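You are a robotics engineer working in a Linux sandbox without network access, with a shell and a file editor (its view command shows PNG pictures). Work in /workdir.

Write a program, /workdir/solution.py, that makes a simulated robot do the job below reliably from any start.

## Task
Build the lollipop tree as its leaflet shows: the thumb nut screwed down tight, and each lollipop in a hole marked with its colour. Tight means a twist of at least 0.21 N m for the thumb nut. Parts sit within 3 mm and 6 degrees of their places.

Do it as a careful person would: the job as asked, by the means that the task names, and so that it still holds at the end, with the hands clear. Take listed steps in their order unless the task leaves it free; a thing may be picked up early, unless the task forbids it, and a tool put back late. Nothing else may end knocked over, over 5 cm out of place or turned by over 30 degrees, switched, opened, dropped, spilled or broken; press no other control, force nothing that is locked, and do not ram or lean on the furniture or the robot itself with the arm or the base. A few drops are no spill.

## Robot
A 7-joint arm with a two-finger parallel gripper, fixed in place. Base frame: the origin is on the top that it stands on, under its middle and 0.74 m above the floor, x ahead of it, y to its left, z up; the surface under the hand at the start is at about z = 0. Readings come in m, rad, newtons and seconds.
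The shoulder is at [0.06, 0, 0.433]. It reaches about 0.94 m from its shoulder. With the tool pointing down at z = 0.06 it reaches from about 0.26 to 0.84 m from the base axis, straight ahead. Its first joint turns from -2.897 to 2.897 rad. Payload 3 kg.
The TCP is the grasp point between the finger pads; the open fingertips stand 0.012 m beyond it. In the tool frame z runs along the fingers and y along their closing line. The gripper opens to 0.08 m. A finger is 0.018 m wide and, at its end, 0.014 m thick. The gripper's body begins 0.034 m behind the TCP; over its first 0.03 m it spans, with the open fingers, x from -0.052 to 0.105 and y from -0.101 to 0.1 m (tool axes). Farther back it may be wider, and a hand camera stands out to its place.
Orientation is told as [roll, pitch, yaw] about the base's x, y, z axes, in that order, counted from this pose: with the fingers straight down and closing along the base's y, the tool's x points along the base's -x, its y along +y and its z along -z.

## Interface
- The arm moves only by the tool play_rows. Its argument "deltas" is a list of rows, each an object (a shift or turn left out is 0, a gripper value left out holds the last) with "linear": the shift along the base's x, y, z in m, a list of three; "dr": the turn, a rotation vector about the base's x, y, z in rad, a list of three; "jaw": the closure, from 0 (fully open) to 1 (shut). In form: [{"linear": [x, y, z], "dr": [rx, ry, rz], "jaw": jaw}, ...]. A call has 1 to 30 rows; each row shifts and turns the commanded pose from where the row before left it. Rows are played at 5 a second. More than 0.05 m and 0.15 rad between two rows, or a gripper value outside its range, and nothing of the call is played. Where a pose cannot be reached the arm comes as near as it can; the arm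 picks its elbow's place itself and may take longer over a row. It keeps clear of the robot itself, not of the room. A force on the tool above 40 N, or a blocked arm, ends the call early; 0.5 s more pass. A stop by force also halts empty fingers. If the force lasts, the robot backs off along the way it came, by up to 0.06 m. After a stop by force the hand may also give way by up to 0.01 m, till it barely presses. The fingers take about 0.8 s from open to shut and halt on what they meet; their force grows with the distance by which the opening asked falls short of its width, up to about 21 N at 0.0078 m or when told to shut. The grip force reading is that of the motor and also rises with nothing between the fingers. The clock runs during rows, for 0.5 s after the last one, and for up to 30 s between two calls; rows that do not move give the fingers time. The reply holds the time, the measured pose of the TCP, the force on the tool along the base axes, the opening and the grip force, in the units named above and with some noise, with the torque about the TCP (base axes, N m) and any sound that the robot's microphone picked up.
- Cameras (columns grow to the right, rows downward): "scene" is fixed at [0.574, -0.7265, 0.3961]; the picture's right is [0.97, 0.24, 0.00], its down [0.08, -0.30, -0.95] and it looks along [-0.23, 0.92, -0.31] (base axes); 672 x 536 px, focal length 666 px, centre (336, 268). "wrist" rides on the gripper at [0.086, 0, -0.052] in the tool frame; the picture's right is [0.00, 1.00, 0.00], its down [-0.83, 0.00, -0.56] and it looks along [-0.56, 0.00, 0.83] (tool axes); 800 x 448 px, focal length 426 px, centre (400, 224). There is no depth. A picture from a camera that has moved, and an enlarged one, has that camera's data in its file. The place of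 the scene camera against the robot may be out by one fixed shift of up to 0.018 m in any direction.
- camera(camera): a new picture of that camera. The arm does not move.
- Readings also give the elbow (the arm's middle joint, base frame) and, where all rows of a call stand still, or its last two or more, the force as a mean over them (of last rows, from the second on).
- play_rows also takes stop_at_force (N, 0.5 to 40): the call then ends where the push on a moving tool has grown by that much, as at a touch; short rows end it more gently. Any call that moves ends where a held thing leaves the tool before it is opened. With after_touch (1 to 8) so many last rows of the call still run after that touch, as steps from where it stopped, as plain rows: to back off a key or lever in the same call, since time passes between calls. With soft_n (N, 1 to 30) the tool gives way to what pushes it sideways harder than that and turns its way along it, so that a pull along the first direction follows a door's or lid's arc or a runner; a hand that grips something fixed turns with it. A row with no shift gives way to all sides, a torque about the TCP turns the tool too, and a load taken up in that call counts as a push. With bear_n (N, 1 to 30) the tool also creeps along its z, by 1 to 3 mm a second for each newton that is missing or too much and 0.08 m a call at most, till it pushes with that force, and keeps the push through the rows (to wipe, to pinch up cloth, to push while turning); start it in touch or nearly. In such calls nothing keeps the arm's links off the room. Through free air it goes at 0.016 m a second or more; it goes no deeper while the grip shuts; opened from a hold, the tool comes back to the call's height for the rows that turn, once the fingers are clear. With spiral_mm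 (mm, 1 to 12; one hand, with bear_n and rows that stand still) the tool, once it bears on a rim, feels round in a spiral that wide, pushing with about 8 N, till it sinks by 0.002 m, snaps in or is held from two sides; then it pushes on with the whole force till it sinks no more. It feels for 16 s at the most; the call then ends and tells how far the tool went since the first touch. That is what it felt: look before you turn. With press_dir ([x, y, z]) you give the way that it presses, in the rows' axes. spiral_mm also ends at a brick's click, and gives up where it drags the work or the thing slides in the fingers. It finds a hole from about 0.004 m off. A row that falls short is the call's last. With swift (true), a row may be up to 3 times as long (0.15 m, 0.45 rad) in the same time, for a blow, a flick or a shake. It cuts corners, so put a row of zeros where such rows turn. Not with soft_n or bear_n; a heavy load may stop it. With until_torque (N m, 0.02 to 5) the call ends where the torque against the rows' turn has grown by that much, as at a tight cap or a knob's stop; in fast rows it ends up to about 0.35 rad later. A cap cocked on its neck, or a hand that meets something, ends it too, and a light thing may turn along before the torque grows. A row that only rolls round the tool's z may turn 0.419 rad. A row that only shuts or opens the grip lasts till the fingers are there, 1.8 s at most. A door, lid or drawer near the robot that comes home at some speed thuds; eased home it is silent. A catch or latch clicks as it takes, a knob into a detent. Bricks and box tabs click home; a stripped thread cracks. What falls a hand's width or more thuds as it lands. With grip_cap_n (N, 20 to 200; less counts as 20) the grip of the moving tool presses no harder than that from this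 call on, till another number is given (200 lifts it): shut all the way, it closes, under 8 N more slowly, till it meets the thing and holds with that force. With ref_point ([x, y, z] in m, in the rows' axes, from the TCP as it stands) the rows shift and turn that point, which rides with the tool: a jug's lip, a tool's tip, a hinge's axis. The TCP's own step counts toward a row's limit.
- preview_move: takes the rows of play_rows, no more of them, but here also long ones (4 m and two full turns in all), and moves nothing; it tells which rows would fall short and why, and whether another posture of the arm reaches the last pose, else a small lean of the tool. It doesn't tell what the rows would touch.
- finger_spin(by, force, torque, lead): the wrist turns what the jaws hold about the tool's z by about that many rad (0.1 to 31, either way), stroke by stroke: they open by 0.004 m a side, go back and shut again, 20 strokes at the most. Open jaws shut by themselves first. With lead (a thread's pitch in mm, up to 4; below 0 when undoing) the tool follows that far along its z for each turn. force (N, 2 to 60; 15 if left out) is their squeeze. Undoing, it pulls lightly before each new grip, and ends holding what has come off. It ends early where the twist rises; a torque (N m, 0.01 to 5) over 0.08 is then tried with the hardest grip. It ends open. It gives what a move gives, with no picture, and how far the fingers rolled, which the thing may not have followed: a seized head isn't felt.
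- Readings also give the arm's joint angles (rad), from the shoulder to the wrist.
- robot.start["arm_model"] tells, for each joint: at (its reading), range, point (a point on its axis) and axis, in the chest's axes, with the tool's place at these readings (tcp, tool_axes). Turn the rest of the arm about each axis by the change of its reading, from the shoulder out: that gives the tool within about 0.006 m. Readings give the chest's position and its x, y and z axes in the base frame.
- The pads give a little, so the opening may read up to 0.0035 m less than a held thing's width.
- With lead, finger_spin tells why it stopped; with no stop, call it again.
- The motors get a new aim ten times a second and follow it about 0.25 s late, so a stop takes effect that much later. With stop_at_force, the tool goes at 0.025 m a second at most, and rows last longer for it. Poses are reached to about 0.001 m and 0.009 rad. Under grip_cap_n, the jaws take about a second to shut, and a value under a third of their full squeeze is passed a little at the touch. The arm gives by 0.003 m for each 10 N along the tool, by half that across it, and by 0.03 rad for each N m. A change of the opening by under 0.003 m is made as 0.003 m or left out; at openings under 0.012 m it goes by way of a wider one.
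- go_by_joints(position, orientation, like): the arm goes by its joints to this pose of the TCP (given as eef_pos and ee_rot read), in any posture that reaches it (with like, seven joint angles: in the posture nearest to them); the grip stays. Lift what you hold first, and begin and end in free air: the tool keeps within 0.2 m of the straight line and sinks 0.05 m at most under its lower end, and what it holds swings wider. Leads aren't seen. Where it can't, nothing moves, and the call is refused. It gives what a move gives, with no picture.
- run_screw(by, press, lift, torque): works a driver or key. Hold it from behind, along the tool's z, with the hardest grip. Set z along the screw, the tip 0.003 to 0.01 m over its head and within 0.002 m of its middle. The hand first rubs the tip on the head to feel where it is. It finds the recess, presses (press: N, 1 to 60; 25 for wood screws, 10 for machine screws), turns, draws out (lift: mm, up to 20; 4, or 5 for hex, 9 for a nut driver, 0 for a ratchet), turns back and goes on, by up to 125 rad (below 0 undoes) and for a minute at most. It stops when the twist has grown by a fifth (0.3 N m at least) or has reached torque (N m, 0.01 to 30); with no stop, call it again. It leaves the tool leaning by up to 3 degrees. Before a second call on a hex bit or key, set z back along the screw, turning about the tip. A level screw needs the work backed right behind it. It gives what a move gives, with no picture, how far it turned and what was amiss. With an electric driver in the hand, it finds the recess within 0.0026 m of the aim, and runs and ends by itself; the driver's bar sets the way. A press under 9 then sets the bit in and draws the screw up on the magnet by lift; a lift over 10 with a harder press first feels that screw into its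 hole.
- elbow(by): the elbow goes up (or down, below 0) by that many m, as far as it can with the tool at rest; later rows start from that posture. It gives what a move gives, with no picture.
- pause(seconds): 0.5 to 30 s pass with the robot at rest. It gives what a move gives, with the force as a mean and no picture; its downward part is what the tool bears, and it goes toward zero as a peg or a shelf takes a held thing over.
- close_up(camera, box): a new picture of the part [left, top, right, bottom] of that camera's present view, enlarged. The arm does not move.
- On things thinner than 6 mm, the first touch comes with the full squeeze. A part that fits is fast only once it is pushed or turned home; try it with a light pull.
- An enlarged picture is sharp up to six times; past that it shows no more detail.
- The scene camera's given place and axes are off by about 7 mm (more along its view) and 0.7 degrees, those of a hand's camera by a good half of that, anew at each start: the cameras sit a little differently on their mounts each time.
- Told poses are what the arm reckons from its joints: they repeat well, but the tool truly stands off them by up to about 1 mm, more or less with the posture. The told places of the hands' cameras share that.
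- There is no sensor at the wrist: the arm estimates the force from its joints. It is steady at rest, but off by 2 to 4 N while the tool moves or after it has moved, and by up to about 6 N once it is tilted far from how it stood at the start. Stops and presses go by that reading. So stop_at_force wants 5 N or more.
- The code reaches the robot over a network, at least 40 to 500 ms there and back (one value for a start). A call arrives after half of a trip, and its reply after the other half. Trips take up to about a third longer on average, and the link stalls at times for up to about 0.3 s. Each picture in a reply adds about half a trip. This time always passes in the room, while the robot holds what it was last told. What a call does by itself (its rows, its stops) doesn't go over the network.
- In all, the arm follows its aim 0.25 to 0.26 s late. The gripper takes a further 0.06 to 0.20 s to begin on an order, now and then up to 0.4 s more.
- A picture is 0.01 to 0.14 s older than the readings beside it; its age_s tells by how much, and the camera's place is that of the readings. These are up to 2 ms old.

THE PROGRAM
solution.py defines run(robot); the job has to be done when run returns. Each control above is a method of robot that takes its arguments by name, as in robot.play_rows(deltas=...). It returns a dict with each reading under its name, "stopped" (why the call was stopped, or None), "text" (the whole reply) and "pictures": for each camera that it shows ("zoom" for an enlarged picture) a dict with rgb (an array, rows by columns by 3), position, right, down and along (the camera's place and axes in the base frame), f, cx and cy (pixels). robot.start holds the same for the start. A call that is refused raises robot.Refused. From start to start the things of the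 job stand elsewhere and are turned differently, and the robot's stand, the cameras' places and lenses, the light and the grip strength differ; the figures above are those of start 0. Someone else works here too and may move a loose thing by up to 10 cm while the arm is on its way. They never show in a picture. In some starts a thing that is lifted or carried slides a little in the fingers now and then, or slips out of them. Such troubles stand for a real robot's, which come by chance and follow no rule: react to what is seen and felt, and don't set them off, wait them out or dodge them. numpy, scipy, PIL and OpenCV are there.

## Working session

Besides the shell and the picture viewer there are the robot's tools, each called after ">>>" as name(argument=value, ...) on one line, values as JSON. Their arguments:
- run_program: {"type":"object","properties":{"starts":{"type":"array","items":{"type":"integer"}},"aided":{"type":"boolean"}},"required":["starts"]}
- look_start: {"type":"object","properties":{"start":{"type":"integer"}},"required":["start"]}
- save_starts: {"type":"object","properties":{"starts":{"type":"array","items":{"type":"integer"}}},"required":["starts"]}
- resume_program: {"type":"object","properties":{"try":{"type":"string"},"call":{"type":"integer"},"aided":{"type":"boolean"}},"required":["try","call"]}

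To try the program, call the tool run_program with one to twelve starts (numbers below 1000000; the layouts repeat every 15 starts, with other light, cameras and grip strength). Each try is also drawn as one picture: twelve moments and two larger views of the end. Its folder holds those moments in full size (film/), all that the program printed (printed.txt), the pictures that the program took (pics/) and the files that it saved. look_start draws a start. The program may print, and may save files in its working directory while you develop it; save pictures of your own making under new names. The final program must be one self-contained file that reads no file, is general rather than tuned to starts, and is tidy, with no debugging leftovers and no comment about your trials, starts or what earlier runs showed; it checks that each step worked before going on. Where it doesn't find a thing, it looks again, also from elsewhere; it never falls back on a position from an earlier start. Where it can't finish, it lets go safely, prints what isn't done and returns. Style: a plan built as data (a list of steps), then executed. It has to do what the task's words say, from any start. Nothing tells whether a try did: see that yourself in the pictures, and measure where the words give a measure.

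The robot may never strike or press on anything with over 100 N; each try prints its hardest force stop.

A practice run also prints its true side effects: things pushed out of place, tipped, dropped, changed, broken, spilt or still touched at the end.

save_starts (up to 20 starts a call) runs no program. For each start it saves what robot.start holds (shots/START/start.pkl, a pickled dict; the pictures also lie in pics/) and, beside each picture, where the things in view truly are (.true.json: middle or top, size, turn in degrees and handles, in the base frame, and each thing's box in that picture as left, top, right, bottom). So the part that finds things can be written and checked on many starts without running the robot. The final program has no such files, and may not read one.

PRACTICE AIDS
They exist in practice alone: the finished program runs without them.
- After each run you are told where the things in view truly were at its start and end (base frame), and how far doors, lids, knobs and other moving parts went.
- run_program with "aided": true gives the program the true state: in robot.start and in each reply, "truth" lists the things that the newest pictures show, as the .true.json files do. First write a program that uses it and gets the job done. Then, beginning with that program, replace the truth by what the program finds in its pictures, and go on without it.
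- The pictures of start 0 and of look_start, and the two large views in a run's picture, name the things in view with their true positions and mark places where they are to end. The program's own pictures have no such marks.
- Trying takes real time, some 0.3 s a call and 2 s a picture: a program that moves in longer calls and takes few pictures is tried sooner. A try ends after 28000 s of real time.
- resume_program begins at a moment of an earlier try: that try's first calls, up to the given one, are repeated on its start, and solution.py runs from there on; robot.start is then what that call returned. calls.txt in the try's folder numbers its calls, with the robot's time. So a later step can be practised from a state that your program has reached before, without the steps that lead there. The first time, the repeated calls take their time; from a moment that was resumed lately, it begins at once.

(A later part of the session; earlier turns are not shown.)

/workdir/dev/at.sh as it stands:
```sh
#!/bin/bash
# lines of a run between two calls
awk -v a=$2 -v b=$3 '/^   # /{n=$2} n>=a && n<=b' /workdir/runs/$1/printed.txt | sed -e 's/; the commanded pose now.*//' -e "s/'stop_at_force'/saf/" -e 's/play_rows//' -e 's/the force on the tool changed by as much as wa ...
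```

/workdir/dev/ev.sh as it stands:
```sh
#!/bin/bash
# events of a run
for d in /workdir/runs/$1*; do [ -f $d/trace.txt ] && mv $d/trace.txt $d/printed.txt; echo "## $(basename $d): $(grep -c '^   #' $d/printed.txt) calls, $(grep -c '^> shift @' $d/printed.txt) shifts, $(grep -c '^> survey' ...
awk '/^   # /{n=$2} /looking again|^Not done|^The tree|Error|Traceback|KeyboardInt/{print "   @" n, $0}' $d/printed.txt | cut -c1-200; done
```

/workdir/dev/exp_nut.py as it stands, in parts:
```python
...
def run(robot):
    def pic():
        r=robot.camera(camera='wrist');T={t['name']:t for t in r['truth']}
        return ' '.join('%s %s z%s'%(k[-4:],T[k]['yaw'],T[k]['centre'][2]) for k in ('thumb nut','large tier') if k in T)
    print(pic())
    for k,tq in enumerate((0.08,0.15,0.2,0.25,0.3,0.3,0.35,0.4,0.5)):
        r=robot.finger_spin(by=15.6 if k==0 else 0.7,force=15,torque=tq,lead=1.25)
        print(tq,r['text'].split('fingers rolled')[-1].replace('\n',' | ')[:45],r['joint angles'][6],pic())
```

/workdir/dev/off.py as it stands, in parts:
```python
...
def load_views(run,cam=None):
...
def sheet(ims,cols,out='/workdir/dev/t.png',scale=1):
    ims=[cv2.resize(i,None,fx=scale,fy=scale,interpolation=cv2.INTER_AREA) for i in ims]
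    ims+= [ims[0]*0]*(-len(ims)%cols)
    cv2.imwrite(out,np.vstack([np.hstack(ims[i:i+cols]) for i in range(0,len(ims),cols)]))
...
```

>>> run_program(starts=[46,49,50,51,52,53])

```text
start 46: the program ran to its end; ended at 949 s after 474 calls; force stops 0; side effects: none; picture: runs/024_start46/film.png
truly, at the start (base frame, m): lollipop tree foot middle [0.224, -0.268, 0.079], turned -80.0 degrees; large tier middle [0.24, -0.068, 0.03], turned -96.0 degrees; small tier middle [0.037, -0.453, 0.025], turned -178.0 degrees; red lollipop middle [0.245, -0.441, 0.008], turned -35.0 degrees; yellow lollipop middle [0.422, 0.085, 0.008], turned 103.0 degrees; red lollipop middle [0.399, -0.356, 0.008], turned -11.0 degrees; yellow lollipop middle [0.112, -0.628, 0.009], turned -14.0 degrees; red lollipop middle [0.391, -0.222, 0.008], turned 94.0 degrees; yellow lollipop middle [0.424, -0.617, 0.008], turned -67.0 degrees; red lollipop middle [0.509, 0.051, 0.008], turned 54.0 degrees; yellow lollipop middle [0.241, -0.716, 0.008], turned -111.0 degrees; green lollipop middle [0.182, -0.548, 0.008], turned -48.0 degrees; green lollipop middle [0.507, -0.523, 0.009], turned 12.0 degrees; green lollipop middle [0.248, -0.336, 0.008], turned 87.0 degrees; green lollipop middle [0.287, 0.086, 0.009], turned 158.0 degrees; thumb nut middle [0.187, -0.433, 0.013], turned 22.0 degrees
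truly, at the end (base frame, m): lollipop tree foot middle [0.28, -0.325, 0.079], turned -80.0 degrees; large tier middle [0.279, -0.325, 0.065], turned -170.0 degrees; small tier middle [0.28, -0.325, 0.12], turned -80.0 degrees; red lollipop middle [0.356, -0.31, 0.085], turned -38.0 degrees; yellow lollipop middle [0.343, -0.37, 0.085], turned -67.0 degrees; red lollipop middle [0.266, -0.249, 0.085], turned 105.0 degrees; yellow lollipop middle [0.215, -0.28, 0.085], turned 172.0 degrees; red lollipop middle [0.201, -0.339, 0.085], turned -135.0 degrees; yellow lollipop middle [0.326, -0.26, 0.085], turned 46.0 degrees; red lollipop middle [0.292, -0.403, 0.085], turned -120.0 degrees; yellow lollipop middle [0.235, -0.39, 0.085], turned -127.0 degrees; green lollipop middle [0.249, -0.303, 0.145], turned 158.0 degrees; green lollipop middle [0.259, -0.358, 0.145], turned -114.0 degrees; green lollipop middle [0.304, -0.293, 0.145], turned -120.0 degrees; green lollipop middle [0.313, -0.347, 0.145], turned -54.0 degrees; thumb nut middle [0.28, -0.325, 0.158], turned 21.0 degrees
The tree is built.

start 49: the program ran to its end; ended at 750 s after 377 calls; force stops 0; side effects: none; picture: runs/024_start49/film.png
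truly, at the start (base frame, m): lollipop tree foot middle [0.385, -0.06, 0.079], turned -135.0 degrees; large tier middle [0.476, 0.154, 0.03], turned -144.0 degrees; small tier middle [0.217, -0.083, 0.025], turned -134.0 degrees; red lollipop middle [0.339, -0.16, 0.008], turned -109.0 degrees; yellow lollipop middle [0.834, -0.035, 0.008], turned -150.0 degrees; red lollipop middle [0.089, -0.371, 0.009], turned -42.0 degrees; yellow lollipop middle [0.51, -0.187, 0.008], turned 69.0 degrees; yellow lollipop middle [0.523, -0.109, 0.008], turned 56.0 degrees; red lollipop middle [0.762, -0.048, 0.008], turned 137.0 degrees; yellow lollipop middle [0.422, -0.224, 0.008], turned -148.0 degrees; green lollipop middle [0.045, -0.165, 0.009], turned -161.0 degrees; green lollipop middle [0.126, -0.217, 0.008], turned -48.0 degrees; green lollipop middle [0.658, -0.031, 0.008], turned -7.0 degrees; thumb nut middle [0.391, -0.482, 0.013], turned -132.0 degrees; lollipop tree leaflet middle [0.6, -0.275, 0.133], turned -135.0 degrees; wide lollipop block middle [0.251, -0.279, 0.014], turned -135.0 degrees
truly, at the end (base frame, m): lollipop tree foot middle [0.385, -0.06, 0.079], turned -135.0 degrees; large tier middle [0.385, -0.06, 0.065], turned -135.0 degrees; small tier middle [0.385, -0.06, 0.12], turned 135.0 degrees; red lollipop middle [0.17, -0.449, 0.008], turned 53.0 degrees; yellow lollipop middle [0.834, -0.035, 0.008], turned -150.0 degrees; red lollipop middle [0.089, -0.371, 0.009], turned -42.0 degrees; yellow lollipop middle [-0.045, -0.274, 0.008], turned -117.0 degrees; red lollipop middle [0.312, 0.072, 0.008], turned -175.0 degrees; yellow lollipop middle [0.647, 0.272, 0.008], turned -178.0 degrees; green lollipop middle [0.045, -0.165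, 0.009], turned -161.0 degrees; green lollipop middle [0.277, 0.006, 0.008], turned -142.0 degrees; green lollipop middle [0.126, -0.217, 0.008], turned -48.0 degrees; green lollipop middle [0.658, -0.031, 0.008], turned -7.0 degrees
Not done: the thumb nut screwed down; the thumb nut tight; green lollipop 1 in its hole; green lollipop 2 in its hole; green lollipop 3 in its hole; green lollipop 4 in its hole; red lollipop 1 in its hole; red lollipop 2 in its hole; red lollipop 3 in its hole; red lollipop 4 in its hole; yellow lo

start 50: the program ran to its end; ended at 868 s after 446 calls; force stops 0; side effects: none; picture: runs/024_start50/film.png
truly, at the start (base frame, m): lollipop tree foot middle [0.455, 0.004, 0.079], turned 127.0 degrees; large tier middle [0.246, 0.094, 0.03], turned -33.0 degrees; small tier middle [0.468, -0.397, 0.025], turned -68.0 degrees; red lollipop middle [0.869, -0.178, 0.008], turned -26.0 degrees; yellow lollipop middle [0.539, 0.083, 0.008], turned -64.0 degrees; red lollipop middle [0.649, -0.034, 0.008], turned 47.0 degrees; yellow lollipop middle [0.354, -0.241, 0.008], turned -53.0 degrees; red lollipop middle [0.311, -0.127, 0.008], turned -120.0 degrees; yellow lollipop middle [0.802, -0.264, 0.008], turned 10.0 degrees; red lollipop middle [0.183, 0.355, 0.008], turned 176.0 degrees; yellow lollipop middle [0.503, -0.098, 0.008], turned 65.0 degrees; green lollipop middle [0.794, -0.168, 0.008], turned -44.0 degrees; green lollipop middle [0.581, -0.337, 0.008], turned -84.0 degrees; green lollipop middle [0.726, -0.098, 0.009], turned 12.0 degrees; green lollipop middle [0.377, 0.358, 0.009], turned -106.0 degrees; thumb nut middle [0.495, -0.265, 0.013], turned 17.0 degrees
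truly, at the end (base frame, m): lollipop tree foot middle [0.455, 0.004, 0.079], turned 128.0 degrees; large tier middle [0.455, 0.004, 0.065], turned -143.0 degrees; small tier middle [0.455, 0.004, 0.12], turned -142.0 degrees; red lollipop middle [0.407, 0.067, 0.085], turned 98.0 degrees; yellow lollipop middle [0.376, 0.014, 0.085], turned 157.0 degrees; red lollipop middle [0.502, -0.059, 0.085], turned -74.0 degrees; yellow lollipop middle [0.444, -0.073, 0.085], turned -135.0 degrees; red lollipop middle [0.517, 0.053, 0.085], turned -26.0 degrees; yellow lollipop middle [0.532, -0.008, 0.085], turned -67.0 degrees; red lollipop middle [0.394, -0.041, 0.085], turned -135.0 degrees; yellow lollipop middle [0.465, 0.082, 0.085], turned 121.0 degrees; green lollipop middle [0.458, 0.041, 0.145], turned 107.0 degrees; green lollipop middle [0.419, 0.011, 0.145], turned 15.0 degrees; green lollipop middle [0.452, -0.035, 0.145], turned -45.0 degrees; green lollipop middle [0.495, 0.0, 0.145], turned 132.0 degrees; thumb nut middle [0.455, 0.004, 0.158], turned -136.0 degrees
The tree is built.

start 51: the program ran to its end; ended at 1011 s after 513 calls; force stops 0; side effects: none; picture: runs/024_start51/film.png
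truly, at the start (base frame, m): lollipop tree foot middle [0.318, -0.261, 0.079], turned -92.0 degrees; large tier middle [0.227, -0.049, 0.03], turned -95.0 degrees; small tier middle [0.196, -0.4, 0.025], turned 96.0 degrees; red lollipop middle [0.29, -0.485, 0.008], turned 38.0 degrees; yellow lollipop middle [0.308, 0.115, 0.008], turned -26.0 degrees; red lollipop middle [0.488, -0.519, 0.009], turned 72.0 degrees; yellow lollipop middle [0.108, -0.51, 0.008], turned -95.0 degrees; red lollipop middle [0.485, -0.083, 0.008], turned -42.0 degrees; yellow lollipop middle [0.287, -0.627, 0.008], turned -59.0 degrees; red lollipop middle [0.456, -0.247, 0.008], turned 128.0 degrees; yellow lollipop middle [0.58, -0.555, 0.008], turned -79.0 degrees; green lollipop middle [0.174, -0.62, 0.008], turned -1.0 degrees; green lollipop middle [0.414, -0.289, 0.016], turned -40.0 degrees; green lollipop middle [0.221, -0.281, 0.016], turned -148.0 degrees; green lollipop middle [0.418, -0.348, 0.008], turned 43.0 degrees; thumb nut middle [0.477, -0.38, 0.013], turned 53.0 degrees
truly, at the end (base frame, m): lollipop tree foot middle [0.337, -0.339, 0.079], turned -92.0 degrees; large tier middle [0.338, -0.339, 0.065], turned 178.0 degrees; small tier middle [0.337, -0.339, 0.12], turned 88.0 degrees; red lollipop middle [0.341, -0.261, 0.085], turned -7.0 degrees; yellow lollipop middle [0.28, -0.389, 0.085], turned -142.0 degrees; red lollipop middle [0.336, -0.416, 0.085], turned -120.0 degrees; yellow lollipop middle [0.287, -0.283, 0.085], turned 172.0 degrees; red lollipop middle [0.413, -0.34, 0.085], turned -10.0 degrees; yellow lollipop middle [0.394, -0.284, 0.085], turned 82.0 degrees; red lollipop middle [0.258, -0.337, 0.085], turned 162.0 degrees; yellow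 lollipop middle [0.39, -0.394, 0.085], turned -52.0 degrees; green lollipop middle [0.365, -0.368, 0.145], turned -68.0 degrees; green lollipop middle [0.31, -0.365, 0.145], turned -104.0 degrees; green lollipop middle [0.366, -0.311, 0.145], turned 64.0 degrees; green lollipop middle [0.312, -0.311, 0.145], turned 150.0 degrees; thumb nut middle [0.337, -0.339, 0.158], turned 110.0 degrees
The tree is built.

start 52: the program ran to its end; ended at 1102 s after 511 calls; force stops 0; side effects: none; picture: runs/024_start52/film.png
truly, at the start (base frame, m): lollipop tree foot middle [0.395, 0.091, 0.079], turned 52.0 degrees; large tier middle [0.609, 0.202, 0.03], turned -132.0 degrees; small tier middle [0.245, 0.156, 0.025], turned -58.0 degrees; red lollipop middle [0.289, -0.335, 0.008], turned -74.0 degrees; yellow lollipop middle [0.647, -0.047, 0.008], turned -68.0 degrees; red lollipop middle [0.259, -0.075, 0.008], turned -143.0 degrees; yellow lollipop middle [0.181, -0.155, 0.008], turned -119.0 degrees; red lollipop middle [0.593, -0.088, 0.008], turned -162.0 degrees; yellow lollipop middle [0.487, -0.105, 0.008], turned 57.0 degrees; red lollipop middle [0.833, 0.225, 0.008], turned -7.0 degrees; yellow lollipop middle [0.442, -0.027, 0.008], turned -75.0 degrees; green lollipop middle [0.08, -0.218, 0.008], turned 36.0 degrees; green lollipop middle [0.432, -0.227, 0.009], turned -105.0 degrees; green lollipop middle [0.402, -0.104, 0.008], turned 3.0 degrees; green lollipop middle [0.524, -0.061, 0.008], turned 4.0 degrees; thumb nut middle [0.317, -0.42, 0.013], turned 65.0 degrees
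truly, at the end (base frame, m): lollipop tree foot middle [0.454, 0.092, 0.079], turned 52.0 degrees; large tier middle [0.454, 0.092, 0.065], turned 142.0 degrees; small tier middle [0.454, 0.092, 0.12], turned 142.0 degrees; red lollipop middle [0.502, 0.154, 0.085], turned 15.0 degrees; yellow lollipop middle [0.53, 0.101, 0.085], turned 0.0 degrees; red lollipop middle [0.393, 0.14, 0.085], turned 136.0 degrees; yellow lollipop middle [0.443, 0.167, 0.085], turned 136.0 degrees; red lollipop middle [0.406, 0.029, 0.085], turned -171.0 degrees; yellow lollipop middle [0.463, 0.013, 0.085], turned -120.0 degrees; red lollipop middle [0.516, 0.046, 0.085], turned -15.0 degrees; yellow lollipop middle [0.38, 0.083, 0.085], turned -174.0 degrees; green lollipop middle [0.462, 0.054, 0.145], turned -53.0 degrees; green lollipop middle [0.494, 0.098, 0.145], turned 45.0 degrees; green lollipop middle [0.415, 0.089, 0.145], turned -15.0 degrees; green lollipop middle [0.451, 0.128, 0.145], turned 37.0 degrees; thumb nut middle [0.454, 0.092, 0.158], turned -90.0 degrees
The tree is built.

start 53: the program ran to its end; ended at 1122 s after 556 calls; force stops 0; side effects: none; picture: runs/024_start53/film.png
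truly, at the start (base frame, m): lollipop tree foot middle [0.408, -0.03, 0.079], turned -49.0 degrees; large tier middle [0.257, 0.131, 0.03], turned -58.0 degrees; small tier middle [0.483, -0.198, 0.025], turned 135.0 degrees; red lollipop middle [0.525, 0.054, 0.008], turned 112.0 degrees; yellow lollipop middle [0.151, 0.36, 0.008], turned 96.0 degrees; red lollipop middle [0.332, -0.173, 0.008], turned -117.0 degrees; yellow lollipop middle [0.523, 0.107, 0.008], turned -7.0 degrees; red lollipop middle [0.394, 0.412, 0.008], turned 154.0 degrees; yellow lollipop middle [0.829, -0.08, 0.008], turned 1.0 degrees; red lollipop middle [0.208, 0.307, 0.008], turned 75.0 degrees; yellow lollipop middle [0.693, -0.003, 0.008], turned 35.0 degrees; green lollipop middle [0.615, 0.048, 0.008], turned 92.0 degrees; green lollipop middle [0.763, -0.244, 0.009], turned -127.0 degrees; green lollipop middle [0.557, -0.141, 0.009], turned -62.0 degrees; green lollipop middle [0.478, 0.184, 0.009], turned 40.0 degrees; thumb nut middle [0.548, -0.367, 0.013], turned 77.0 degrees
truly, at the end (base frame, m): lollipop tree foot middle [0.448, -0.031, 0.079], turned -49.0 degrees; large tier middle [0.448, -0.031, 0.065], turned -49.0 degrees; small tier middle [0.448, -0.031, 0.12], turned 131.0 degrees; red lollipop middle [0.389, -0.084, 0.085], turned -135.0 degrees; yellow lollipop middle [0.445, -0.107, 0.085], turned -52.0 degrees; red lollipop middle [0.397, 0.027, 0.085], turned 119.0 degrees; yellow lollipop middle [0.369, -0.027, 0.085], turned -143.0 degrees; red lollipop middle [0.499, -0.092, 0.085], turned -53.0 degrees; yellow lollipop middle [0.453, 0.048, 0.085], turned 90.0 degrees; red lollipop middle [0.503, 0.018, 0.085], turned 65.0 degrees; yellow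 lollipop middle [0.525, -0.038, 0.085], turned -53.0 degrees; green lollipop middle [0.444, -0.071, 0.145], turned -127.0 degrees; green lollipop middle [0.488, -0.034, 0.145], turned 150.0 degrees; green lollipop middle [0.411, -0.027, 0.145], turned -136.0 degrees; green lollipop middle [0.45, 0.006, 0.145], turned -161.0 degrees; thumb nut middle [0.448, -0.031, 0.158], turned 147.0 degrees
The tree is built.
```

```bash
cd /workdir/dev; ./ev.sh 024; grep -h "finger_spin" ../runs/024_*/printed.txt | sed -e "s/.*'by': \([0-9.]*\).*'torque': \([0-9.]*\).*g 0[.0-9]*/\1 \2/" | cut -c1-70 | paste - - - - | sed -e 's/fingers rolled//g' -e 's/ stopped: the twist[a-z ]*/STOP/g' -e 's/15.600000000000001/15.6/g' -e 's/strokes//g'
```

```text
## 024_start46: 474 calls, 6 shifts, 3 surveys, 3 misses
   @81 room round the foot: the red lollipop is not where it was; looking again
   @474 The tree is built.
## 024_start49: 377 calls, 7 shifts, 8 surveys, 4 misses
   @69 room round the foot: the small tier is not where it was; looking again
   @155 the thumb nut screwed down: the hand was stopped on its way out; looking again
   @185 the thumb nut screwed down: the nut did not settle on the stud; looking again
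   @254 the thumb nut screwed down: the nut is not where it was; looking again
   @291 the thumb nut screwed down: the hand was stopped on its way out; looking again
   @321 the thumb nut screwed down: the nut did not settle on the stud; looking again
   @355 the thumb nut screwed down: the nut did not settle on the stud; looking again
   @377 Not done: the thumb nut screwed down; the thumb nut tight; green lollipop 1 in its hole; green lollipop 2 in its hole; green lollipop 3 in its hole; green lollipop 4 in its hole; red lollipop 
## 024_start50: 446 calls, 3 shifts, 3 surveys, 1 misses
   @204 green lollipop 4 in its hole: the green lollipop is not where it was; looking again
   @446 The tree is built.
## 024_start51: 513 calls, 9 shifts, 2 surveys, 2 misses
   @513 The tree is built.
## 024_start52: 511 calls, 7 shifts, 3 surveys, 4 misses
   @39 room round the foot: the small tier is not where it was; looking again
   @511 The tree is built.
## 024_start53: 556 calls, 10 shifts, 4 surveys, 1 misses
   @63 room round the foot: the green lollipop is not where it was; looking again
   @261 green lollipop 3 in its hole: the green lollipop is not where it was; looking again
   @556 The tree is built.
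15.6 0.15 : 15.603 | : 6	15.6 0.15 : 15.603 | : 6	15.6 0.15 : 6.667 | : 4 | stopped: 	1.3 0.3 : 0.035 | : 2 |STOP
15.6 0.15 : 3.578 | : 2 | stopped: 	15.6 0.15 : 0.0 | : 0 | stopped: th	15.6 0.15 : 0.0 | : 0 | stopped: th	15.6 0.15 : 0.0 | : 0 | stopped: th
15.6 0.15 : 0.0 | : 0 | stopped: th	15.6 0.15 : 0.0 | : 0 | stopped: th	1.3 0.3 : 0.0 | : 0 | stopped: the jaws are shut,	1.3 0.3 : 0.0 | : 0 | stopped: the jaws are shut,
1.3 0.26 : 0.0 | : 0 | stopped: the jaws are shut	1.3 0.23 : 0.0 | : 0 | stopped: the jaws are shut	1.3 0.23 : 0.0 | : 0 | stopped: the jaws are shut	15.6 0.15 : 15.603 | : 6
15.6 0.15 : 15.603 | : 6	15.6 0.15 : 6.231 | : 4 | stopped: 	1.3 0.3 : 0.017 | : 2 |STOP	15.6 0.15 : 15.603 | : 6
15.6 0.15 : 15.603 | : 6	15.6 0.15 : 6.231 | : 4 | stopped: 	1.3 0.3 : 0.035 | : 2 |STOP	15.6 0.15 : 15.603 | : 6
15.6 0.15 : 15.603 | : 6	15.6 0.15 : 6.493 | : 4 | stopped: 	1.3 0.3 : 0.035 | : 2 |STOP	15.6 0.15 : 15.603 | : 6
15.6 0.15 : 15.603 | : 6	15.6 0.15 : 6.231 | : 4 | stopped: 	1.3 0.3 : 0.017 | : 2 |STOP	
```

View /workdir/runs/024_start49/film.png

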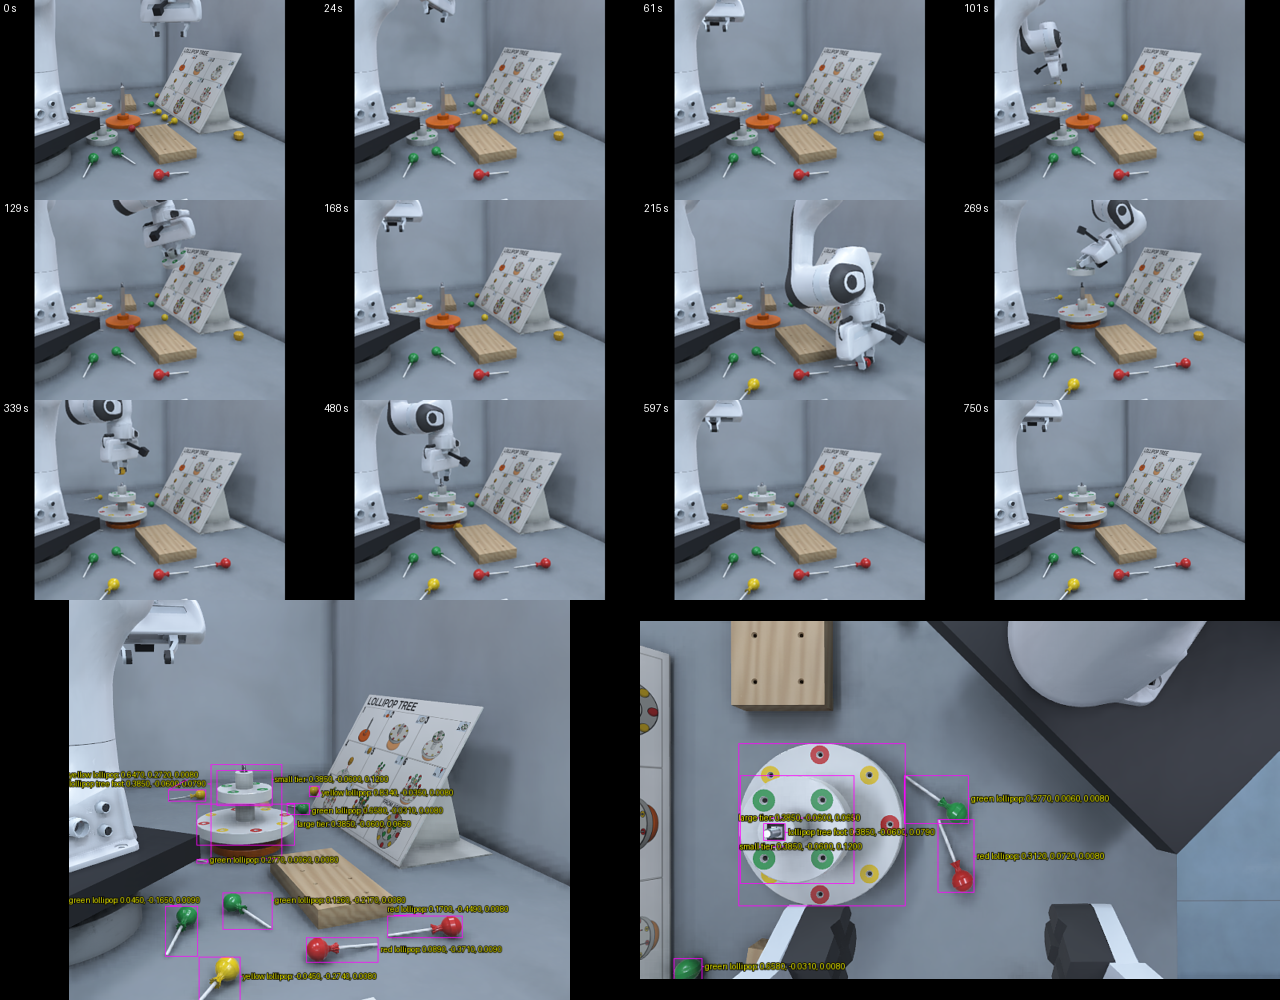

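```bash
cd /workdir/dev; ./at.sh 024_start49 125 186 250 | grep -v "go_by_joints\|camera$" | grep -v "^      \(red\|green\|yellow\|wide\|long\)" | cut -c1-230 | head -110
```

```text
< carry large tier [ 0.385  -0.0603  0.035 ] c0.1 gap60 a115 f0 off[-43   0  22] legs1/1 0.3s
> measure_held_tier @125
   # 127  {saf: 8, 'rows': 1} t240 [ 0.3866 -0.0592  0.2138] F [-1.4  1.2 -5.1] g 0.0354 
> press_down @127 [ 0.3861 -0.0592  0.0832] 0.004
   # 128  {saf: 10, 'rows': 30} t247 [ 0.3861 -0.0586  0.0934] F [-2.  -0.1 -4.5] g 0.0354 
   # 129  {saf: 10, 'rows': 4} t248 [ 0.3858 -0.059   0.0842] F [-2.3  2.6 -4.8] g 0.0354 stopped in row 4: touch
< press_down -0.0004 0.0s
> let_go @129 large tier [ 0.385  -0.0603  0.035 ] c0.1 gap60 a115 f0 off[-43   0  22] legs1/1 large tier [ 0.385  -0.0603  0.035 ] yaw45.0 tilt0.0
   # 130  {'rows': 1, 'jaw': 0.25} t250 [ 0.3858 -0.0589  0.0842] F [-2.   2.4 -2.7] g 0.0602 
   # 131  {'rows': 4} t251 [ 0.4314 -0.0146  0.1146] F [-2.7  1.2 -1.9] g 0.0602 
> follow_tree @132 large tier [ 0.385  -0.0603  0.035 ] yaw45.0 tilt0.0
> look_again @132 large tier [ 0.385  -0.0603  0.035 ] yaw45.0 tilt0.0
< look_again large tier [ 0.3847 -0.0595  0.0346] yaw44.9 tilt0.0 0.1s
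< follow_tree large tier [ 0.3847 -0.0595  0.0346] yaw44.9 tilt0.0 0.1s
===== the small tier on the post @132
> take @132 small tier [0.3989 0.3078 0.    ] c0.1 gap60 a123 f0 off[-32   0  21] legs2/1
> approach @132 small tier [0.3989 0.3078 0.    ] c0.1 gap60 a123 f0 off[-32   0  21] legs2/1
   # 133  {'rows': 1, 'jaw': 0.25} t252 [ 0.4313 -0.0148  0.1144] F [-2.7  1.3 -1.8] g 0.0602 
> look_again @136 small tier [0.3989 0.3078 0.    ] yaw-60.7 tilt0.0
< look_again small tier [0.3997 0.3082 0.    ] yaw-60.5 tilt0.0 0.0s
   # 137  {saf: 8, 'rows': 6} t262 [0.3998 0.308  0.0394] F [-1.6  0.3 -1.5] g 0.0602 
< approach small tier [0.3997 0.3082 0.    ] yaw-60.5 tilt0.0 0.2s
   # 138  {'rows': 1, 'jaw': 1.0} t263 [0.3999 0.3084 0.0395] F [-2.3  0.5 -2.2] g 0.0313 
   # 139  {'rows': 5} t264 [0.3994 0.3083 0.1193] F [-1.6 -0.1 -2.4] g 0.0313 
> measure_held_tier @139
> carry @140
< carry small tier [ 0.3847 -0.0595  0.095 ] c0.1 gap60 a122 f0 off[-33   0  22] legs1/1 0.2s
> measure_held_tier @142
   # 144  {saf: 8, 'rows': 1} t271 [ 0.3861 -0.0603  0.205 ] F [ 1.  -1.9 -3. ] g 0.0313 
> press_down @144 [ 0.3855 -0.06    0.1346] 0.004
   # 145  {saf: 10, 'rows': 19} t276 [ 0.3855 -0.0604  0.1346] F [ 0.6 -1.  -2.4] g 0.0313 stopped in row 19: touch
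< press_down -0.0014 0.0s
> let_go @145 small tier [ 0.3847 -0.0595  0.095 ] c0.1 gap60 a122 f0 off[-33   0  22] legs1/1 small tier [ 0.3847 -0.0595  0.095 ] yaw44.9 tilt0.0
   # 146  {'rows': 1, 'jaw': 0.25} t277 [ 0.3855 -0.0604  0.1345] F [ 0.5 -0.9 -3.2] g 0.0602 
   # 147  {'rows': 4} t279 [ 0.4271 -0.1018  0.1719] F [ 0.6 -1.3 -2.8] g 0.0602 
> follow_tree @148 small tier [ 0.3847 -0.0595  0.095 ] yaw44.9 tilt0.0
> look_again @148 small tier [ 0.3847 -0.0595  0.095 ] yaw44.9 tilt0.0
< look_again small tier [ 0.385  -0.0601  0.0944] yaw45.1 tilt0.0 0.0s
< follow_tree small tier [ 0.385  -0.0601  0.0944] yaw45.1 tilt0.0 0.0s
===== the thumb nut screwed down @148
> make_room_for @148
> shift @148 nut [ 0.3898 -0.4818  0.    ] c1.0 gap52 a-165 f0 off[ 4  0 15] legs1/1
> take @148 nut [ 0.3898 -0.4818  0.    ] c1.0 gap52 a-165 f0 off[ 4  0 15] legs1/1
> approach @148 nut [ 0.3898 -0.4818  0.    ] c1.0 gap52 a-165 f0 off[ 4  0 15] legs1/1
   # 149  {'rows': 1, 'jaw': 0.35} t280 [ 0.4275 -0.1022  0.1723] F [ 0.7 -1.  -2.5] g 0.052 
> look_again @152 nut [ 0.3898 -0.4818  0.    ] yaw0.0 tilt0.0
< look_again nut [ 0.3892 -0.4819  0.    ] yaw0.0 tilt0.0 0.0s
   # 153  {saf: 8, 'rows': 3} t288 [ 0.3891 -0.4818  0.0176] F [ 1.  -0.3 -1.2] g 0.052 
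< approach nut [ 0.3892 -0.4819  0.    ] yaw0.0 tilt0.0 0.2s
   # 154  {'rows': 1, 'jaw': 1.0} t290 [ 0.3891 -0.4817  0.0176] F [ 1.1 -0.4 -1.4] g 0.0306 
   # 155  {'rows': 4} t291 [ 0.371  -0.4849  0.0853] F [-0.3 -0.8 -0.4] g 0.0 stopped in row 4: the held thing left the tool; the commanded pose is now the measured one
the thumb nut screwed down: the hand was stopped on its way out; looking again
===== the parts found @155
   # 156  {'rows': 1} t292 [ 0.3711 -0.485   0.0852] F [-0.1 -0.8 -0.3] g 0.0 
> abandon @156
   # 157  {'rows': 7} t294 [ 0.3712 -0.4847  0.2453] F [-0.1 -2.1 -1.8] g 0.0 
> survey @157
< survey  4.4s
      foot [ 0.3836 -0.0598  0.    ] yaw-45.2 tilt0.0
      large tier [ 0.3836 -0.0598  0.035 ] yaw-45.2 tilt0.0
      small tier [ 0.3841 -0.0595  0.095 ] yaw-135.0 tilt0.0
      nut [ 0.3747 -0.4297  0.    ] yaw0.0 tilt0.0
===== the thumb nut screwed down @172
> take @172 nut [ 0.3747 -0.4297  0.    ] c3.0 gap52 a180 f0 off[ 0  0 16] legs2/1
> approach @172 nut [ 0.3747 -0.4297  0.    ] c3.0 gap52 a180 f0 off[ 0  0 16] legs2/1
   # 173  {'rows': 1, 'jaw': 0.35} t321 [ 0.4105 -0.1886  0.3488] F [ 2.4 -2.4 -0.9] g 0.052 
> look_again @176 nut [ 0.3747 -0.4297  0.    ] yaw0.0 tilt0.0
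< look_again nut [ 0.3748 -0.4303  0.    ] yaw0.0 tilt0.0 0.0s
   # 177  {saf: 8, 'rows': 6} t331 [ 0.3744 -0.4298  0.0175] F [ 0.  -1.3 -0.5] g 0.052 
< approach nut [ 0.3748 -0.4303  0.    ] yaw0.0 tilt0.0 0.1s
   # 178  {'rows': 1, 'jaw': 1.0} t333 [ 0.3745 -0.4297  0.0175] F [ 0.  -1.3 -0.5] g 0.0303 
   # 179  {'rows': 8} t335 [ 0.3747 -0.4301  0.168 ] F [-0.5  0.1 -1.7] g 0.0303 
> carry @179
< carry nut [ 0.3836 -0.0598  0.145 ] c1.4 gap52 a-179 f0 off[ 0  0 16] legs1/1 0.2s
> follow_tree @182 small tier [ 0.3841 -0.0595  0.095 ] yaw-135.0 tilt0.0
> look_again @182 small tier [ 0.3841 -0.0595  0.095 ] yaw-135.0 tilt0.0
< look_again small tier [ 0.3846 -0.0599  0.0946] yaw-134.9 tilt0.0 0.0s
< follow_tree small tier [ 0.3846 -0.0599  0.0946] yaw-134.9 tilt0.0 0.0s
   # 183  {saf: 8, 'rows': 1} t341 [ 0.385  -0.0601  0.1814] F [-0.4 -1.4 -2.6] g 0.0303 
> press_down @183 [ 0.3846 -0.0601  0.1611] 0.002
   # 184  {saf: 6, 'rows': 13} t342 [ 0.3852 -0.0598  0.1755] F [ 1.4 -0.9 -0.5] g 0.0303 stopped in row 5: touch
< press_down 0.013 0.0s
> feel_for_post @184
   # 185  {'bear_n': 10, 'spiral_mm': 4, 'press_dir': [0, 0, -1], 'rows': 5} t359 [ 0.3865 -0.0602  0.1754] F [-1.7  0.7  5.6] g 0.0303 the tool went since the first touch: [0.0014, -0.0005, -0.0001]
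the thumb nut screwed down: the nut did not settle on the stud; looking again
===== the parts found @185
   # 186  {saf: 10, 'rows': 2} t361 [ 0.3841 -0.0601  0.2028] F [ 0.  -1.1 -2.9] g 0.0303 
> put_down @186
```

```bash
cd /workdir/dev; cat > g5.py <<'EOF'
import sys; sys.path.insert(0,'/workdir/dev')
from off import *
run=sys.argv[1];cam,V=load_views(run);V={v.n:v for v in V}
ns=[int(a) for a in sys.argv[2:]]
ims=[]
for n in ns:
    im=V[n].rgb[:,:,::-1].copy();cv2.putText(im,str(n),(5,30),0,1,(255,0,255),2);ims.append(im)
sheet(ims,2,scale=.8 if len(ims)>1 else 1)
EOF
./at.sh 024_start49 186 377 250 | grep -E "camera$|nut|finger_spin|press_down|jaw': 1.0" | grep -v "^>" | cut -c1-150 | awk '/camera$/{c=$2;next}{print "[" c "]",$0}' | head -70;  python g5.py 024_start49 152 176 182
```

```text
[] < put_down nut [0.4694 0.2017 0.    ] yaw0.0 tilt0.0 0.3s
[207]       nut [0.4687 0.2025 0.    ] yaw0.0 tilt0.0
[207] ===== the thumb nut screwed down @207
[210] < look_again nut [0.469  0.2015 0.    ] yaw0.0 tilt0.0 0.0s
[210] < approach nut [0.469  0.2015 0.    ] yaw0.0 tilt0.0 0.1s
[210]    # 212  {'rows': 1, 'jaw': 1.0} t407 [0.4692 0.202  0.0174] F [ 0.9 -0.8 -1.3] g 0.0309 
[210] < carry nut [ 0.3838 -0.0599  0.145 ] c1.1 gap52 a-179 f0 off[ 0  0 16] legs1/1 0.2s
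[216] < press_down 0.0128 0.0s
[216]    # 221 finger_spin {'by': 15.600000000000001, 'force': 15, 'torque': 0.15, 'lead': 1.25} t455 [ 0.3844 -0.0639  0.1709] F [ 1.2 -2.3 -1.4] g 0.0 fin
[216]    # 224 finger_spin {'by': 15.600000000000001, 'force': 15, 'torque': 0.15, 'lead': 1.25} t461 [ 0.3844 -0.0639  0.1706] F [ 0.3 -1.3 -1.4] g 0.0 fin
[216]    # 227 finger_spin {'by': 15.600000000000001, 'force': 15, 'torque': 0.15, 'lead': 1.25} t465 [ 0.3846 -0.0636  0.1705] F [ 0.  -1.  -1.4] g 0.0 fin
[216]    # 230 finger_spin {'by': 15.600000000000001, 'force': 15, 'torque': 0.15, 'lead': 1.25} t470 [ 0.3847 -0.0636  0.1705] F [ 0.2 -1.9 -1.2] g 0.0 fin
[216]    # 233 finger_spin {'by': 15.600000000000001, 'force': 15, 'torque': 0.15, 'lead': 1.25} t474 [ 0.3847 -0.0638  0.1704] F [ 0.3 -1.4 -0.7] g 0.0 fin
[216]    # 236 finger_spin {'by': 15.600000000000001, 'force': 15, 'torque': 0.15, 'lead': 1.25} t479 [ 0.3848 -0.064   0.1704] F [ 0.3 -1.2 -0.6] g 0.0 fin
[216]    # 239 finger_spin {'by': 1.3, 'force': 60, 'torque': 0.3, 'lead': 1.25} t484 [ 0.3849 -0.064   0.1703] F [ 0.8 -1.7 -1.1] g 0.0 fingers rolled: 0.0
[216]    # 242 finger_spin {'by': 1.3, 'force': 60, 'torque': 0.3, 'lead': 1.25} t488 [ 0.3848 -0.0639  0.1706] F [ 1.3 -1.5 -1.4] g 0.0 fingers rolled: 0.0
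[216]    # 245 finger_spin {'by': 1.3, 'force': 60, 'torque': 0.26, 'lead': 1.25} t493 [ 0.3847 -0.0641  0.1705] F [ 0.3 -0.9 -1. ] g 0.0 fingers rolled: 0.
[216]    # 248 finger_spin {'by': 1.3, 'force': 60, 'torque': 0.23, 'lead': 1.25} t498 [ 0.3848 -0.0641  0.1704] F [ 0.4 -1.4 -0.9] g 0.0 fingers rolled: 0.
[216]    # 251 finger_spin {'by': 1.3, 'force': 60, 'torque': 0.23, 'lead': 1.25} t503 [ 0.3848 -0.0639  0.1707] F [ 0.3 -1.9 -1.9] g 0.0 fingers rolled: 0.
[216] < spin_nut False 0.1s
[254] the thumb nut screwed down: the nut is not where it was; looking again
[270]       nut [ 0.3231 -0.1568  0.    ] yaw0.0 tilt0.0
[270] ===== the thumb nut screwed down @270
[275] < look_again nut [ 0.3268 -0.1539  0.    ] yaw0.0 tilt0.0 0.0s
[275] < approach nut [ 0.3268 -0.1539  0.    ] yaw0.0 tilt0.0 0.2s
[275]    # 277  {'rows': 1, 'jaw': 1.0} t547 [ 0.3267 -0.1537  0.0175] F [-0.1 -2.5 -1.1] g 0.032 
[275] < put_down nut [0.4694 0.2017 0.    ] yaw0.0 tilt0.0 0.4s
[284] < look_again nut [0.4685 0.2029 0.    ] yaw0.0 tilt0.0 0.0s
[284] ===== the thumb nut screwed down @284
[288] < look_again nut [0.4674 0.2002 0.    ] yaw0.0 tilt0.0 0.0s
[288] < approach nut [0.4674 0.2002 0.    ] yaw0.0 tilt0.0 0.2s
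[288]    # 290  {'rows': 1, 'jaw': 1.0} t570 [0.4669 0.2002 0.0176] F [-0.2 -1.2 -1.1] g 0.0316 
[288] the thumb nut screwed down: the hand was stopped on its way out; looking again
[308]       nut [0.4856 0.1991 0.    ] yaw0.0 tilt0.0
[308] ===== the thumb nut screwed down @308
[311] < look_again nut [0.4843 0.1995 0.    ] yaw0.0 tilt0.0 0.0s
[311] < approach nut [0.4843 0.1995 0.    ] yaw0.0 tilt0.0 0.1s
[311]    # 313  {'rows': 1, 'jaw': 1.0} t609 [0.4845 0.1989 0.0176] F [ 0.1 -1.  -1.3] g 0.0303 
[311] < carry nut [ 0.3838 -0.0597  0.145 ] c1.3 gap52 a179 f0 off[ 0  0 16] legs1/1 0.3s
[318] < press_down 0.0128 0.0s
[318] the thumb nut screwed down: the nut did not settle on the stud; looking again
[318] < put_down nut [0.3811 0.2549 0.    ] yaw0.0 tilt0.0 0.3s
[343]       nut [0.3788 0.2552 0.    ] yaw0.0 tilt0.0
[343] ===== the thumb nut screwed down @343
[346] < look_again nut [0.3795 0.2542 0.    ] yaw0.0 tilt0.0 0.0s
[346] < approach nut [0.3795 0.2542 0.    ] yaw0.0 tilt0.0 0.1s
[346]    # 348  {'rows': 1, 'jaw': 1.0} t687 [0.3796 0.2543 0.0172] F [-0.5 -1.9  0. ] g 0.0306 
[346] < carry nut [ 0.3837 -0.0598  0.145 ] c1.2 gap52 a-179 f0 off[ 0  0 16] legs1/1 0.2s
[352] < press_down 0.0129 0.0s
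[352] the thumb nut screwed down: the nut did not settle on the stud; looking again
[352] < put_down nut [0.3811 0.2549 0.    ] yaw0.0 tilt0.0 0.3s
[377]       nut [0.3803 0.2543 0.    ] yaw0.0 tilt0.0
[377] Not done: the thumb nut screwed down; the thumb nut tight; green lollipop 1 in its hole; green lollipop 2 in its hole; green lollipop 3 in its hole; g
```

View /workdir/dev/t.png

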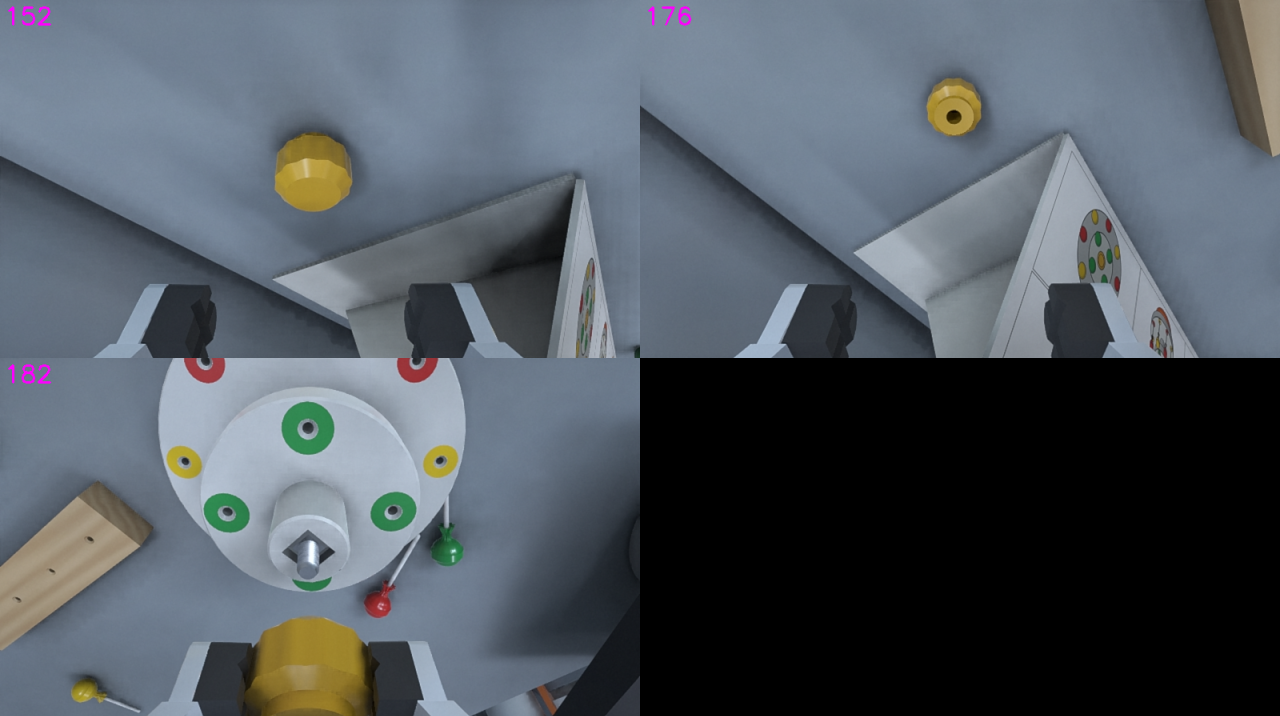

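```bash
cd /workdir/dev; f(){ ./at.sh $1 $2 $3 200 | grep -v "^      \(red\|green\|yellow\|wide\|long\)\|camera$"; echo; }; f 024_start49 291 291 | head -1; f 024_start49 219 221 | cut -c1-200; grep "# 221 " ../runs/024_start49/printed.txt | cut -c150-400; f 024_start50 198 204; f 024_start53 255 261; f 024_start46 76 81;  f 024_start49 65 69; f 024_start52 35 39; f 024_start53 60 63
```

```text
   # 291  {'rows': 5} t572 [0.467  0.2004 0.0871] F [ 1.4 -1.7 -1.3] g 0.0 stopped in row 5: the held thing left the tool; the commanded pose is now the measured one
   # 219  {'bear_n': 10, 'spiral_mm': 4, 'press_dir': [0, 0, -1], 'rows': 5} t432 [ 0.3852 -0.0644  0.1735] F [ 1.8 -0.9  5.1] g 0.0309 the tool went since the first touch: [0.0001, -0.005, -0.0016]
> spin_nut @219
   # 220  {'rows': 1} t433 [ 0.385  -0.0644  0.1735] F [ 0.8 -1.2  5.1] g 0.0309 
   # 221 finger_spin {'by': 15.600000000000001, 'force': 15, 'torque': 0.15, 'lead': 1.25} t455 [ 0.3844 -0.0639  0.1709] F [ 1.2 -2.3 -1.4] g 0.0 fingers rolled: 3.578 | strokes: 2 | stopped: the gri

ngers rolled: 3.578 | strokes: 2 | stopped: the grip shut on nothing
   # 198 go_by_joints {} t485 [0.3102 0.4175 0.2402] F [-0.7  1.3  0.2] g 0.0251 
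   # 199 go_by_joints {} t488 [0.5377 0.1121 0.304 ] F [-2.3 -0.7  1.4] g 0.0251 
   # 200 go_by_joints {} t489 [ 0.5228 -0.3589  0.0961] F [-0.8  2.   0.5] g 0.0251 
   # 201  {saf: 8, 'rows': 4} t493 [ 0.5238 -0.3587  0.0178] F [-0.5 -0.2  1.3] g 0.0251 
> let_go @201 green [ 0.5235 -0.3594  0.0139] c1.5 gap42 a74 f0 off[0 0 3] legs1/1 green [ 0.5235 -0.3594  0.0129]>[ 0.     0.991 -0.137]
   # 202  {'rows': 1, 'jaw': 0.47} t494 [ 0.5238 -0.3587  0.0178] F [-0.5 -0.3  1.4] g 0.0422 
   # 203  {'rows': 4} t496 [ 0.5236 -0.368   0.0873] F [-1.2  0.8 -0.7] g 0.0422 
< put_down green [ 0.5235 -0.3594  0.0129]>[ 0.     0.991 -0.137] 1.7s
> look_again @204 green [ 0.5235 -0.3594  0.0129]>[ 0.     0.991 -0.137]
green lollipop 4 in its hole: the green lollipop is not where it was; looking again
===== the parts found @204
> abandon @204

> look_again @255 green [0.4501 0.0069 0.1791]>[ 0.  0. -1.]
< look_again green [0.4511 0.0006 0.1777]>[ 0.  0. -1.] 0.0s
===== green lollipop 3 in its hole @255
> pick_for_planting @255 green
< pick_for_planting green [ 0.784  -0.2176  0.0129] c3.3 gap42 a54 f24 off[0 0 7] legs1/1 1.0s
> take @255 green [ 0.784  -0.2176  0.0129] c3.3 gap42 a54 f24 off[0 0 7] legs1/1
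> approach @255 green [ 0.784  -0.2176  0.0129] c3.3 gap42 a54 f24 off[0 0 7] legs1/1
   # 256  {'rows': 1, 'jaw': 0.47} t613 [0.4422 0.066  0.2249] F [ 2.5 -2.7 -3.2] g 0.042 
   # 257 go_by_joints {} t614 [0.4884 0.1161 0.2645] F [ 0.3 -2.1 -2.3] g 0.042 
   # 258 go_by_joints {} t617 [0.5979 0.0377 0.1784] F [-0.1 -0.6 -0.2] g 0.042 
   # 259 go_by_joints {} t619 [ 0.7395 -0.1163  0.255 ] F [ 0.2 -0.6 -0.3] g 0.042 
   # 260 go_by_joints {} t621 [ 0.7891 -0.181   0.0797] F [-0.2 -0.2  0.1] g 0.042 
> look_again @261 green [ 0.784  -0.2176  0.0129]>[-0.593 -0.793 -0.137]
green lollipop 3 in its hole: the green lollipop is not where it was; looking again
===== the parts found @261
> abandon @261

   # 76 go_by_joints {} t153 [ 0.1252 -0.5146  0.1004] F [-0.4 -1.2 -0.1] g 0.0239 
   # 77 go_by_joints {} t155 [-0.0161 -0.561   0.1003] F [0.2 0.3 1. ] g 0.0239 
   # 78  {saf: 8, 'rows': 4} t158 [-0.0157 -0.5612  0.0209] F [-0.3 -0.9  0.2] g 0.0239 
> let_go @78 red [-0.0149 -0.5608  0.0139] c3.9 gap42 a-89 f-45 off[-3  0  6] legs1/1 red [-0.0149 -0.5608  0.0129]>[ 0.991  0.    -0.137]
   # 79  {'rows': 1, 'jaw': 0.47} t160 [-0.0157 -0.5612  0.0209] F [-0.5 -0.9  0.3] g 0.042 
   # 80  {'rows': 4} t161 [-0.0062 -0.5435  0.0884] F [0.9 0.8 0.2] g 0.042 
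< put_down red [-0.0149 -0.5608  0.0129]>[ 0.991  0.    -0.137] 0.5s
> look_again @81 red [-0.0149 -0.5608  0.0129]>[ 0.991  0.    -0.137]
room round the foot: the red lollipop is not where it was; looking again
===== the parts found @81
> abandon @81

   # 65 go_by_joints {} t132 [0.3996 0.3074 0.1179] F [ 0.3 -0.9 -3.6] g 0.0313 
   # 66  {saf: 8, 'rows': 4} t137 [0.3986 0.3084 0.0391] F [-0.5 -0.1 -2.9] g 0.0313 
> let_go @66 small tier [0.3989 0.3079 0.    ] c2.4 gap60 a149 f0 off[-19   0  33] legs1/1 small tier [0.3989 0.3079 0.    ] yaw0.0 tilt0.0
   # 67  {'rows': 1, 'jaw': 0.25} t138 [0.3986 0.3083 0.039 ] F [-0.4 -0.2 -2.4] g 0.0602 
   # 68  {'rows': 4} t139 [0.4256 0.2856 0.1   ] F [ 0.4 -0.9 -2.4] g 0.0602 
< put_down small tier [0.3989 0.3079 0.    ] yaw0.0 tilt0.0 0.7s
> look_again @69 small tier [0.3989 0.3079 0.    ] yaw0.0 tilt0.0
room round the foot: the small tier is not where it was; looking again
===== the parts found @69
> abandon @69

   # 35 go_by_joints {} t74 [0.4526 0.3618 0.1182] F [-0.8  0.3 -1.7] g 0.0316 
   # 36  {saf: 8, 'rows': 4} t78 [0.4523 0.3616 0.0394] F [ 1.1  0.5 -1.6] g 0.0316 
> let_go @36 small tier [0.4522 0.3613 0.    ] c0.7 gap60 a149 f0 off[-19   0  33] legs1/1 small tier [0.4522 0.3613 0.    ] yaw0.0 tilt0.0
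   # 37  {'rows': 1, 'jaw': 0.25} t80 [0.4523 0.3614 0.039 ] F [ 0.7  0.6 -0.7] g 0.0604 
   # 38  {'rows': 4} t81 [0.4817 0.3407 0.0997] F [ 0.5  0.3 -2. ] g 0.0604 
< put_down small tier [0.4522 0.3613 0.    ] yaw0.0 tilt0.0 0.3s
> look_again @39 small tier [0.4522 0.3613 0.    ] yaw0.0 tilt0.0
room round the foot: the small tier is not where it was; looking again
===== the parts found @39
> abandon @39

   # 60  {saf: 8, 'rows': 4} t122 [ 0.6519 -0.3008  0.0165] F [-0.7 -0.8  2.1] g 0.0025 
> let_go @60 green [ 0.6311 -0.3363  0.0139] c2.9 gap22 a-90 f0 off[40  0  8] legs1/1 green [ 0.6311 -0.3363  0.0129]>[ 0.495  0.858 -0.137]
   # 61  {'rows': 1, 'jaw': 0.73} t123 [ 0.6519 -0.3007  0.0164] F [-0.5 -0.6  2. ] g 0.0225 
   # 62  {'rows': 4} t124 [ 0.656  -0.2926  0.0863] F [ 0.8 -2.5 -2.1] g 0.0225 
< put_down green [ 0.6311 -0.3363  0.0129]>[ 0.495  0.858 -0.137] 0.7s
> look_again @63 green [ 0.6311 -0.3363  0.0129]>[ 0.495  0.858 -0.137]
room round the foot: the green lollipop is not where it was; looking again
===== the parts found @63
> abandon @63
```

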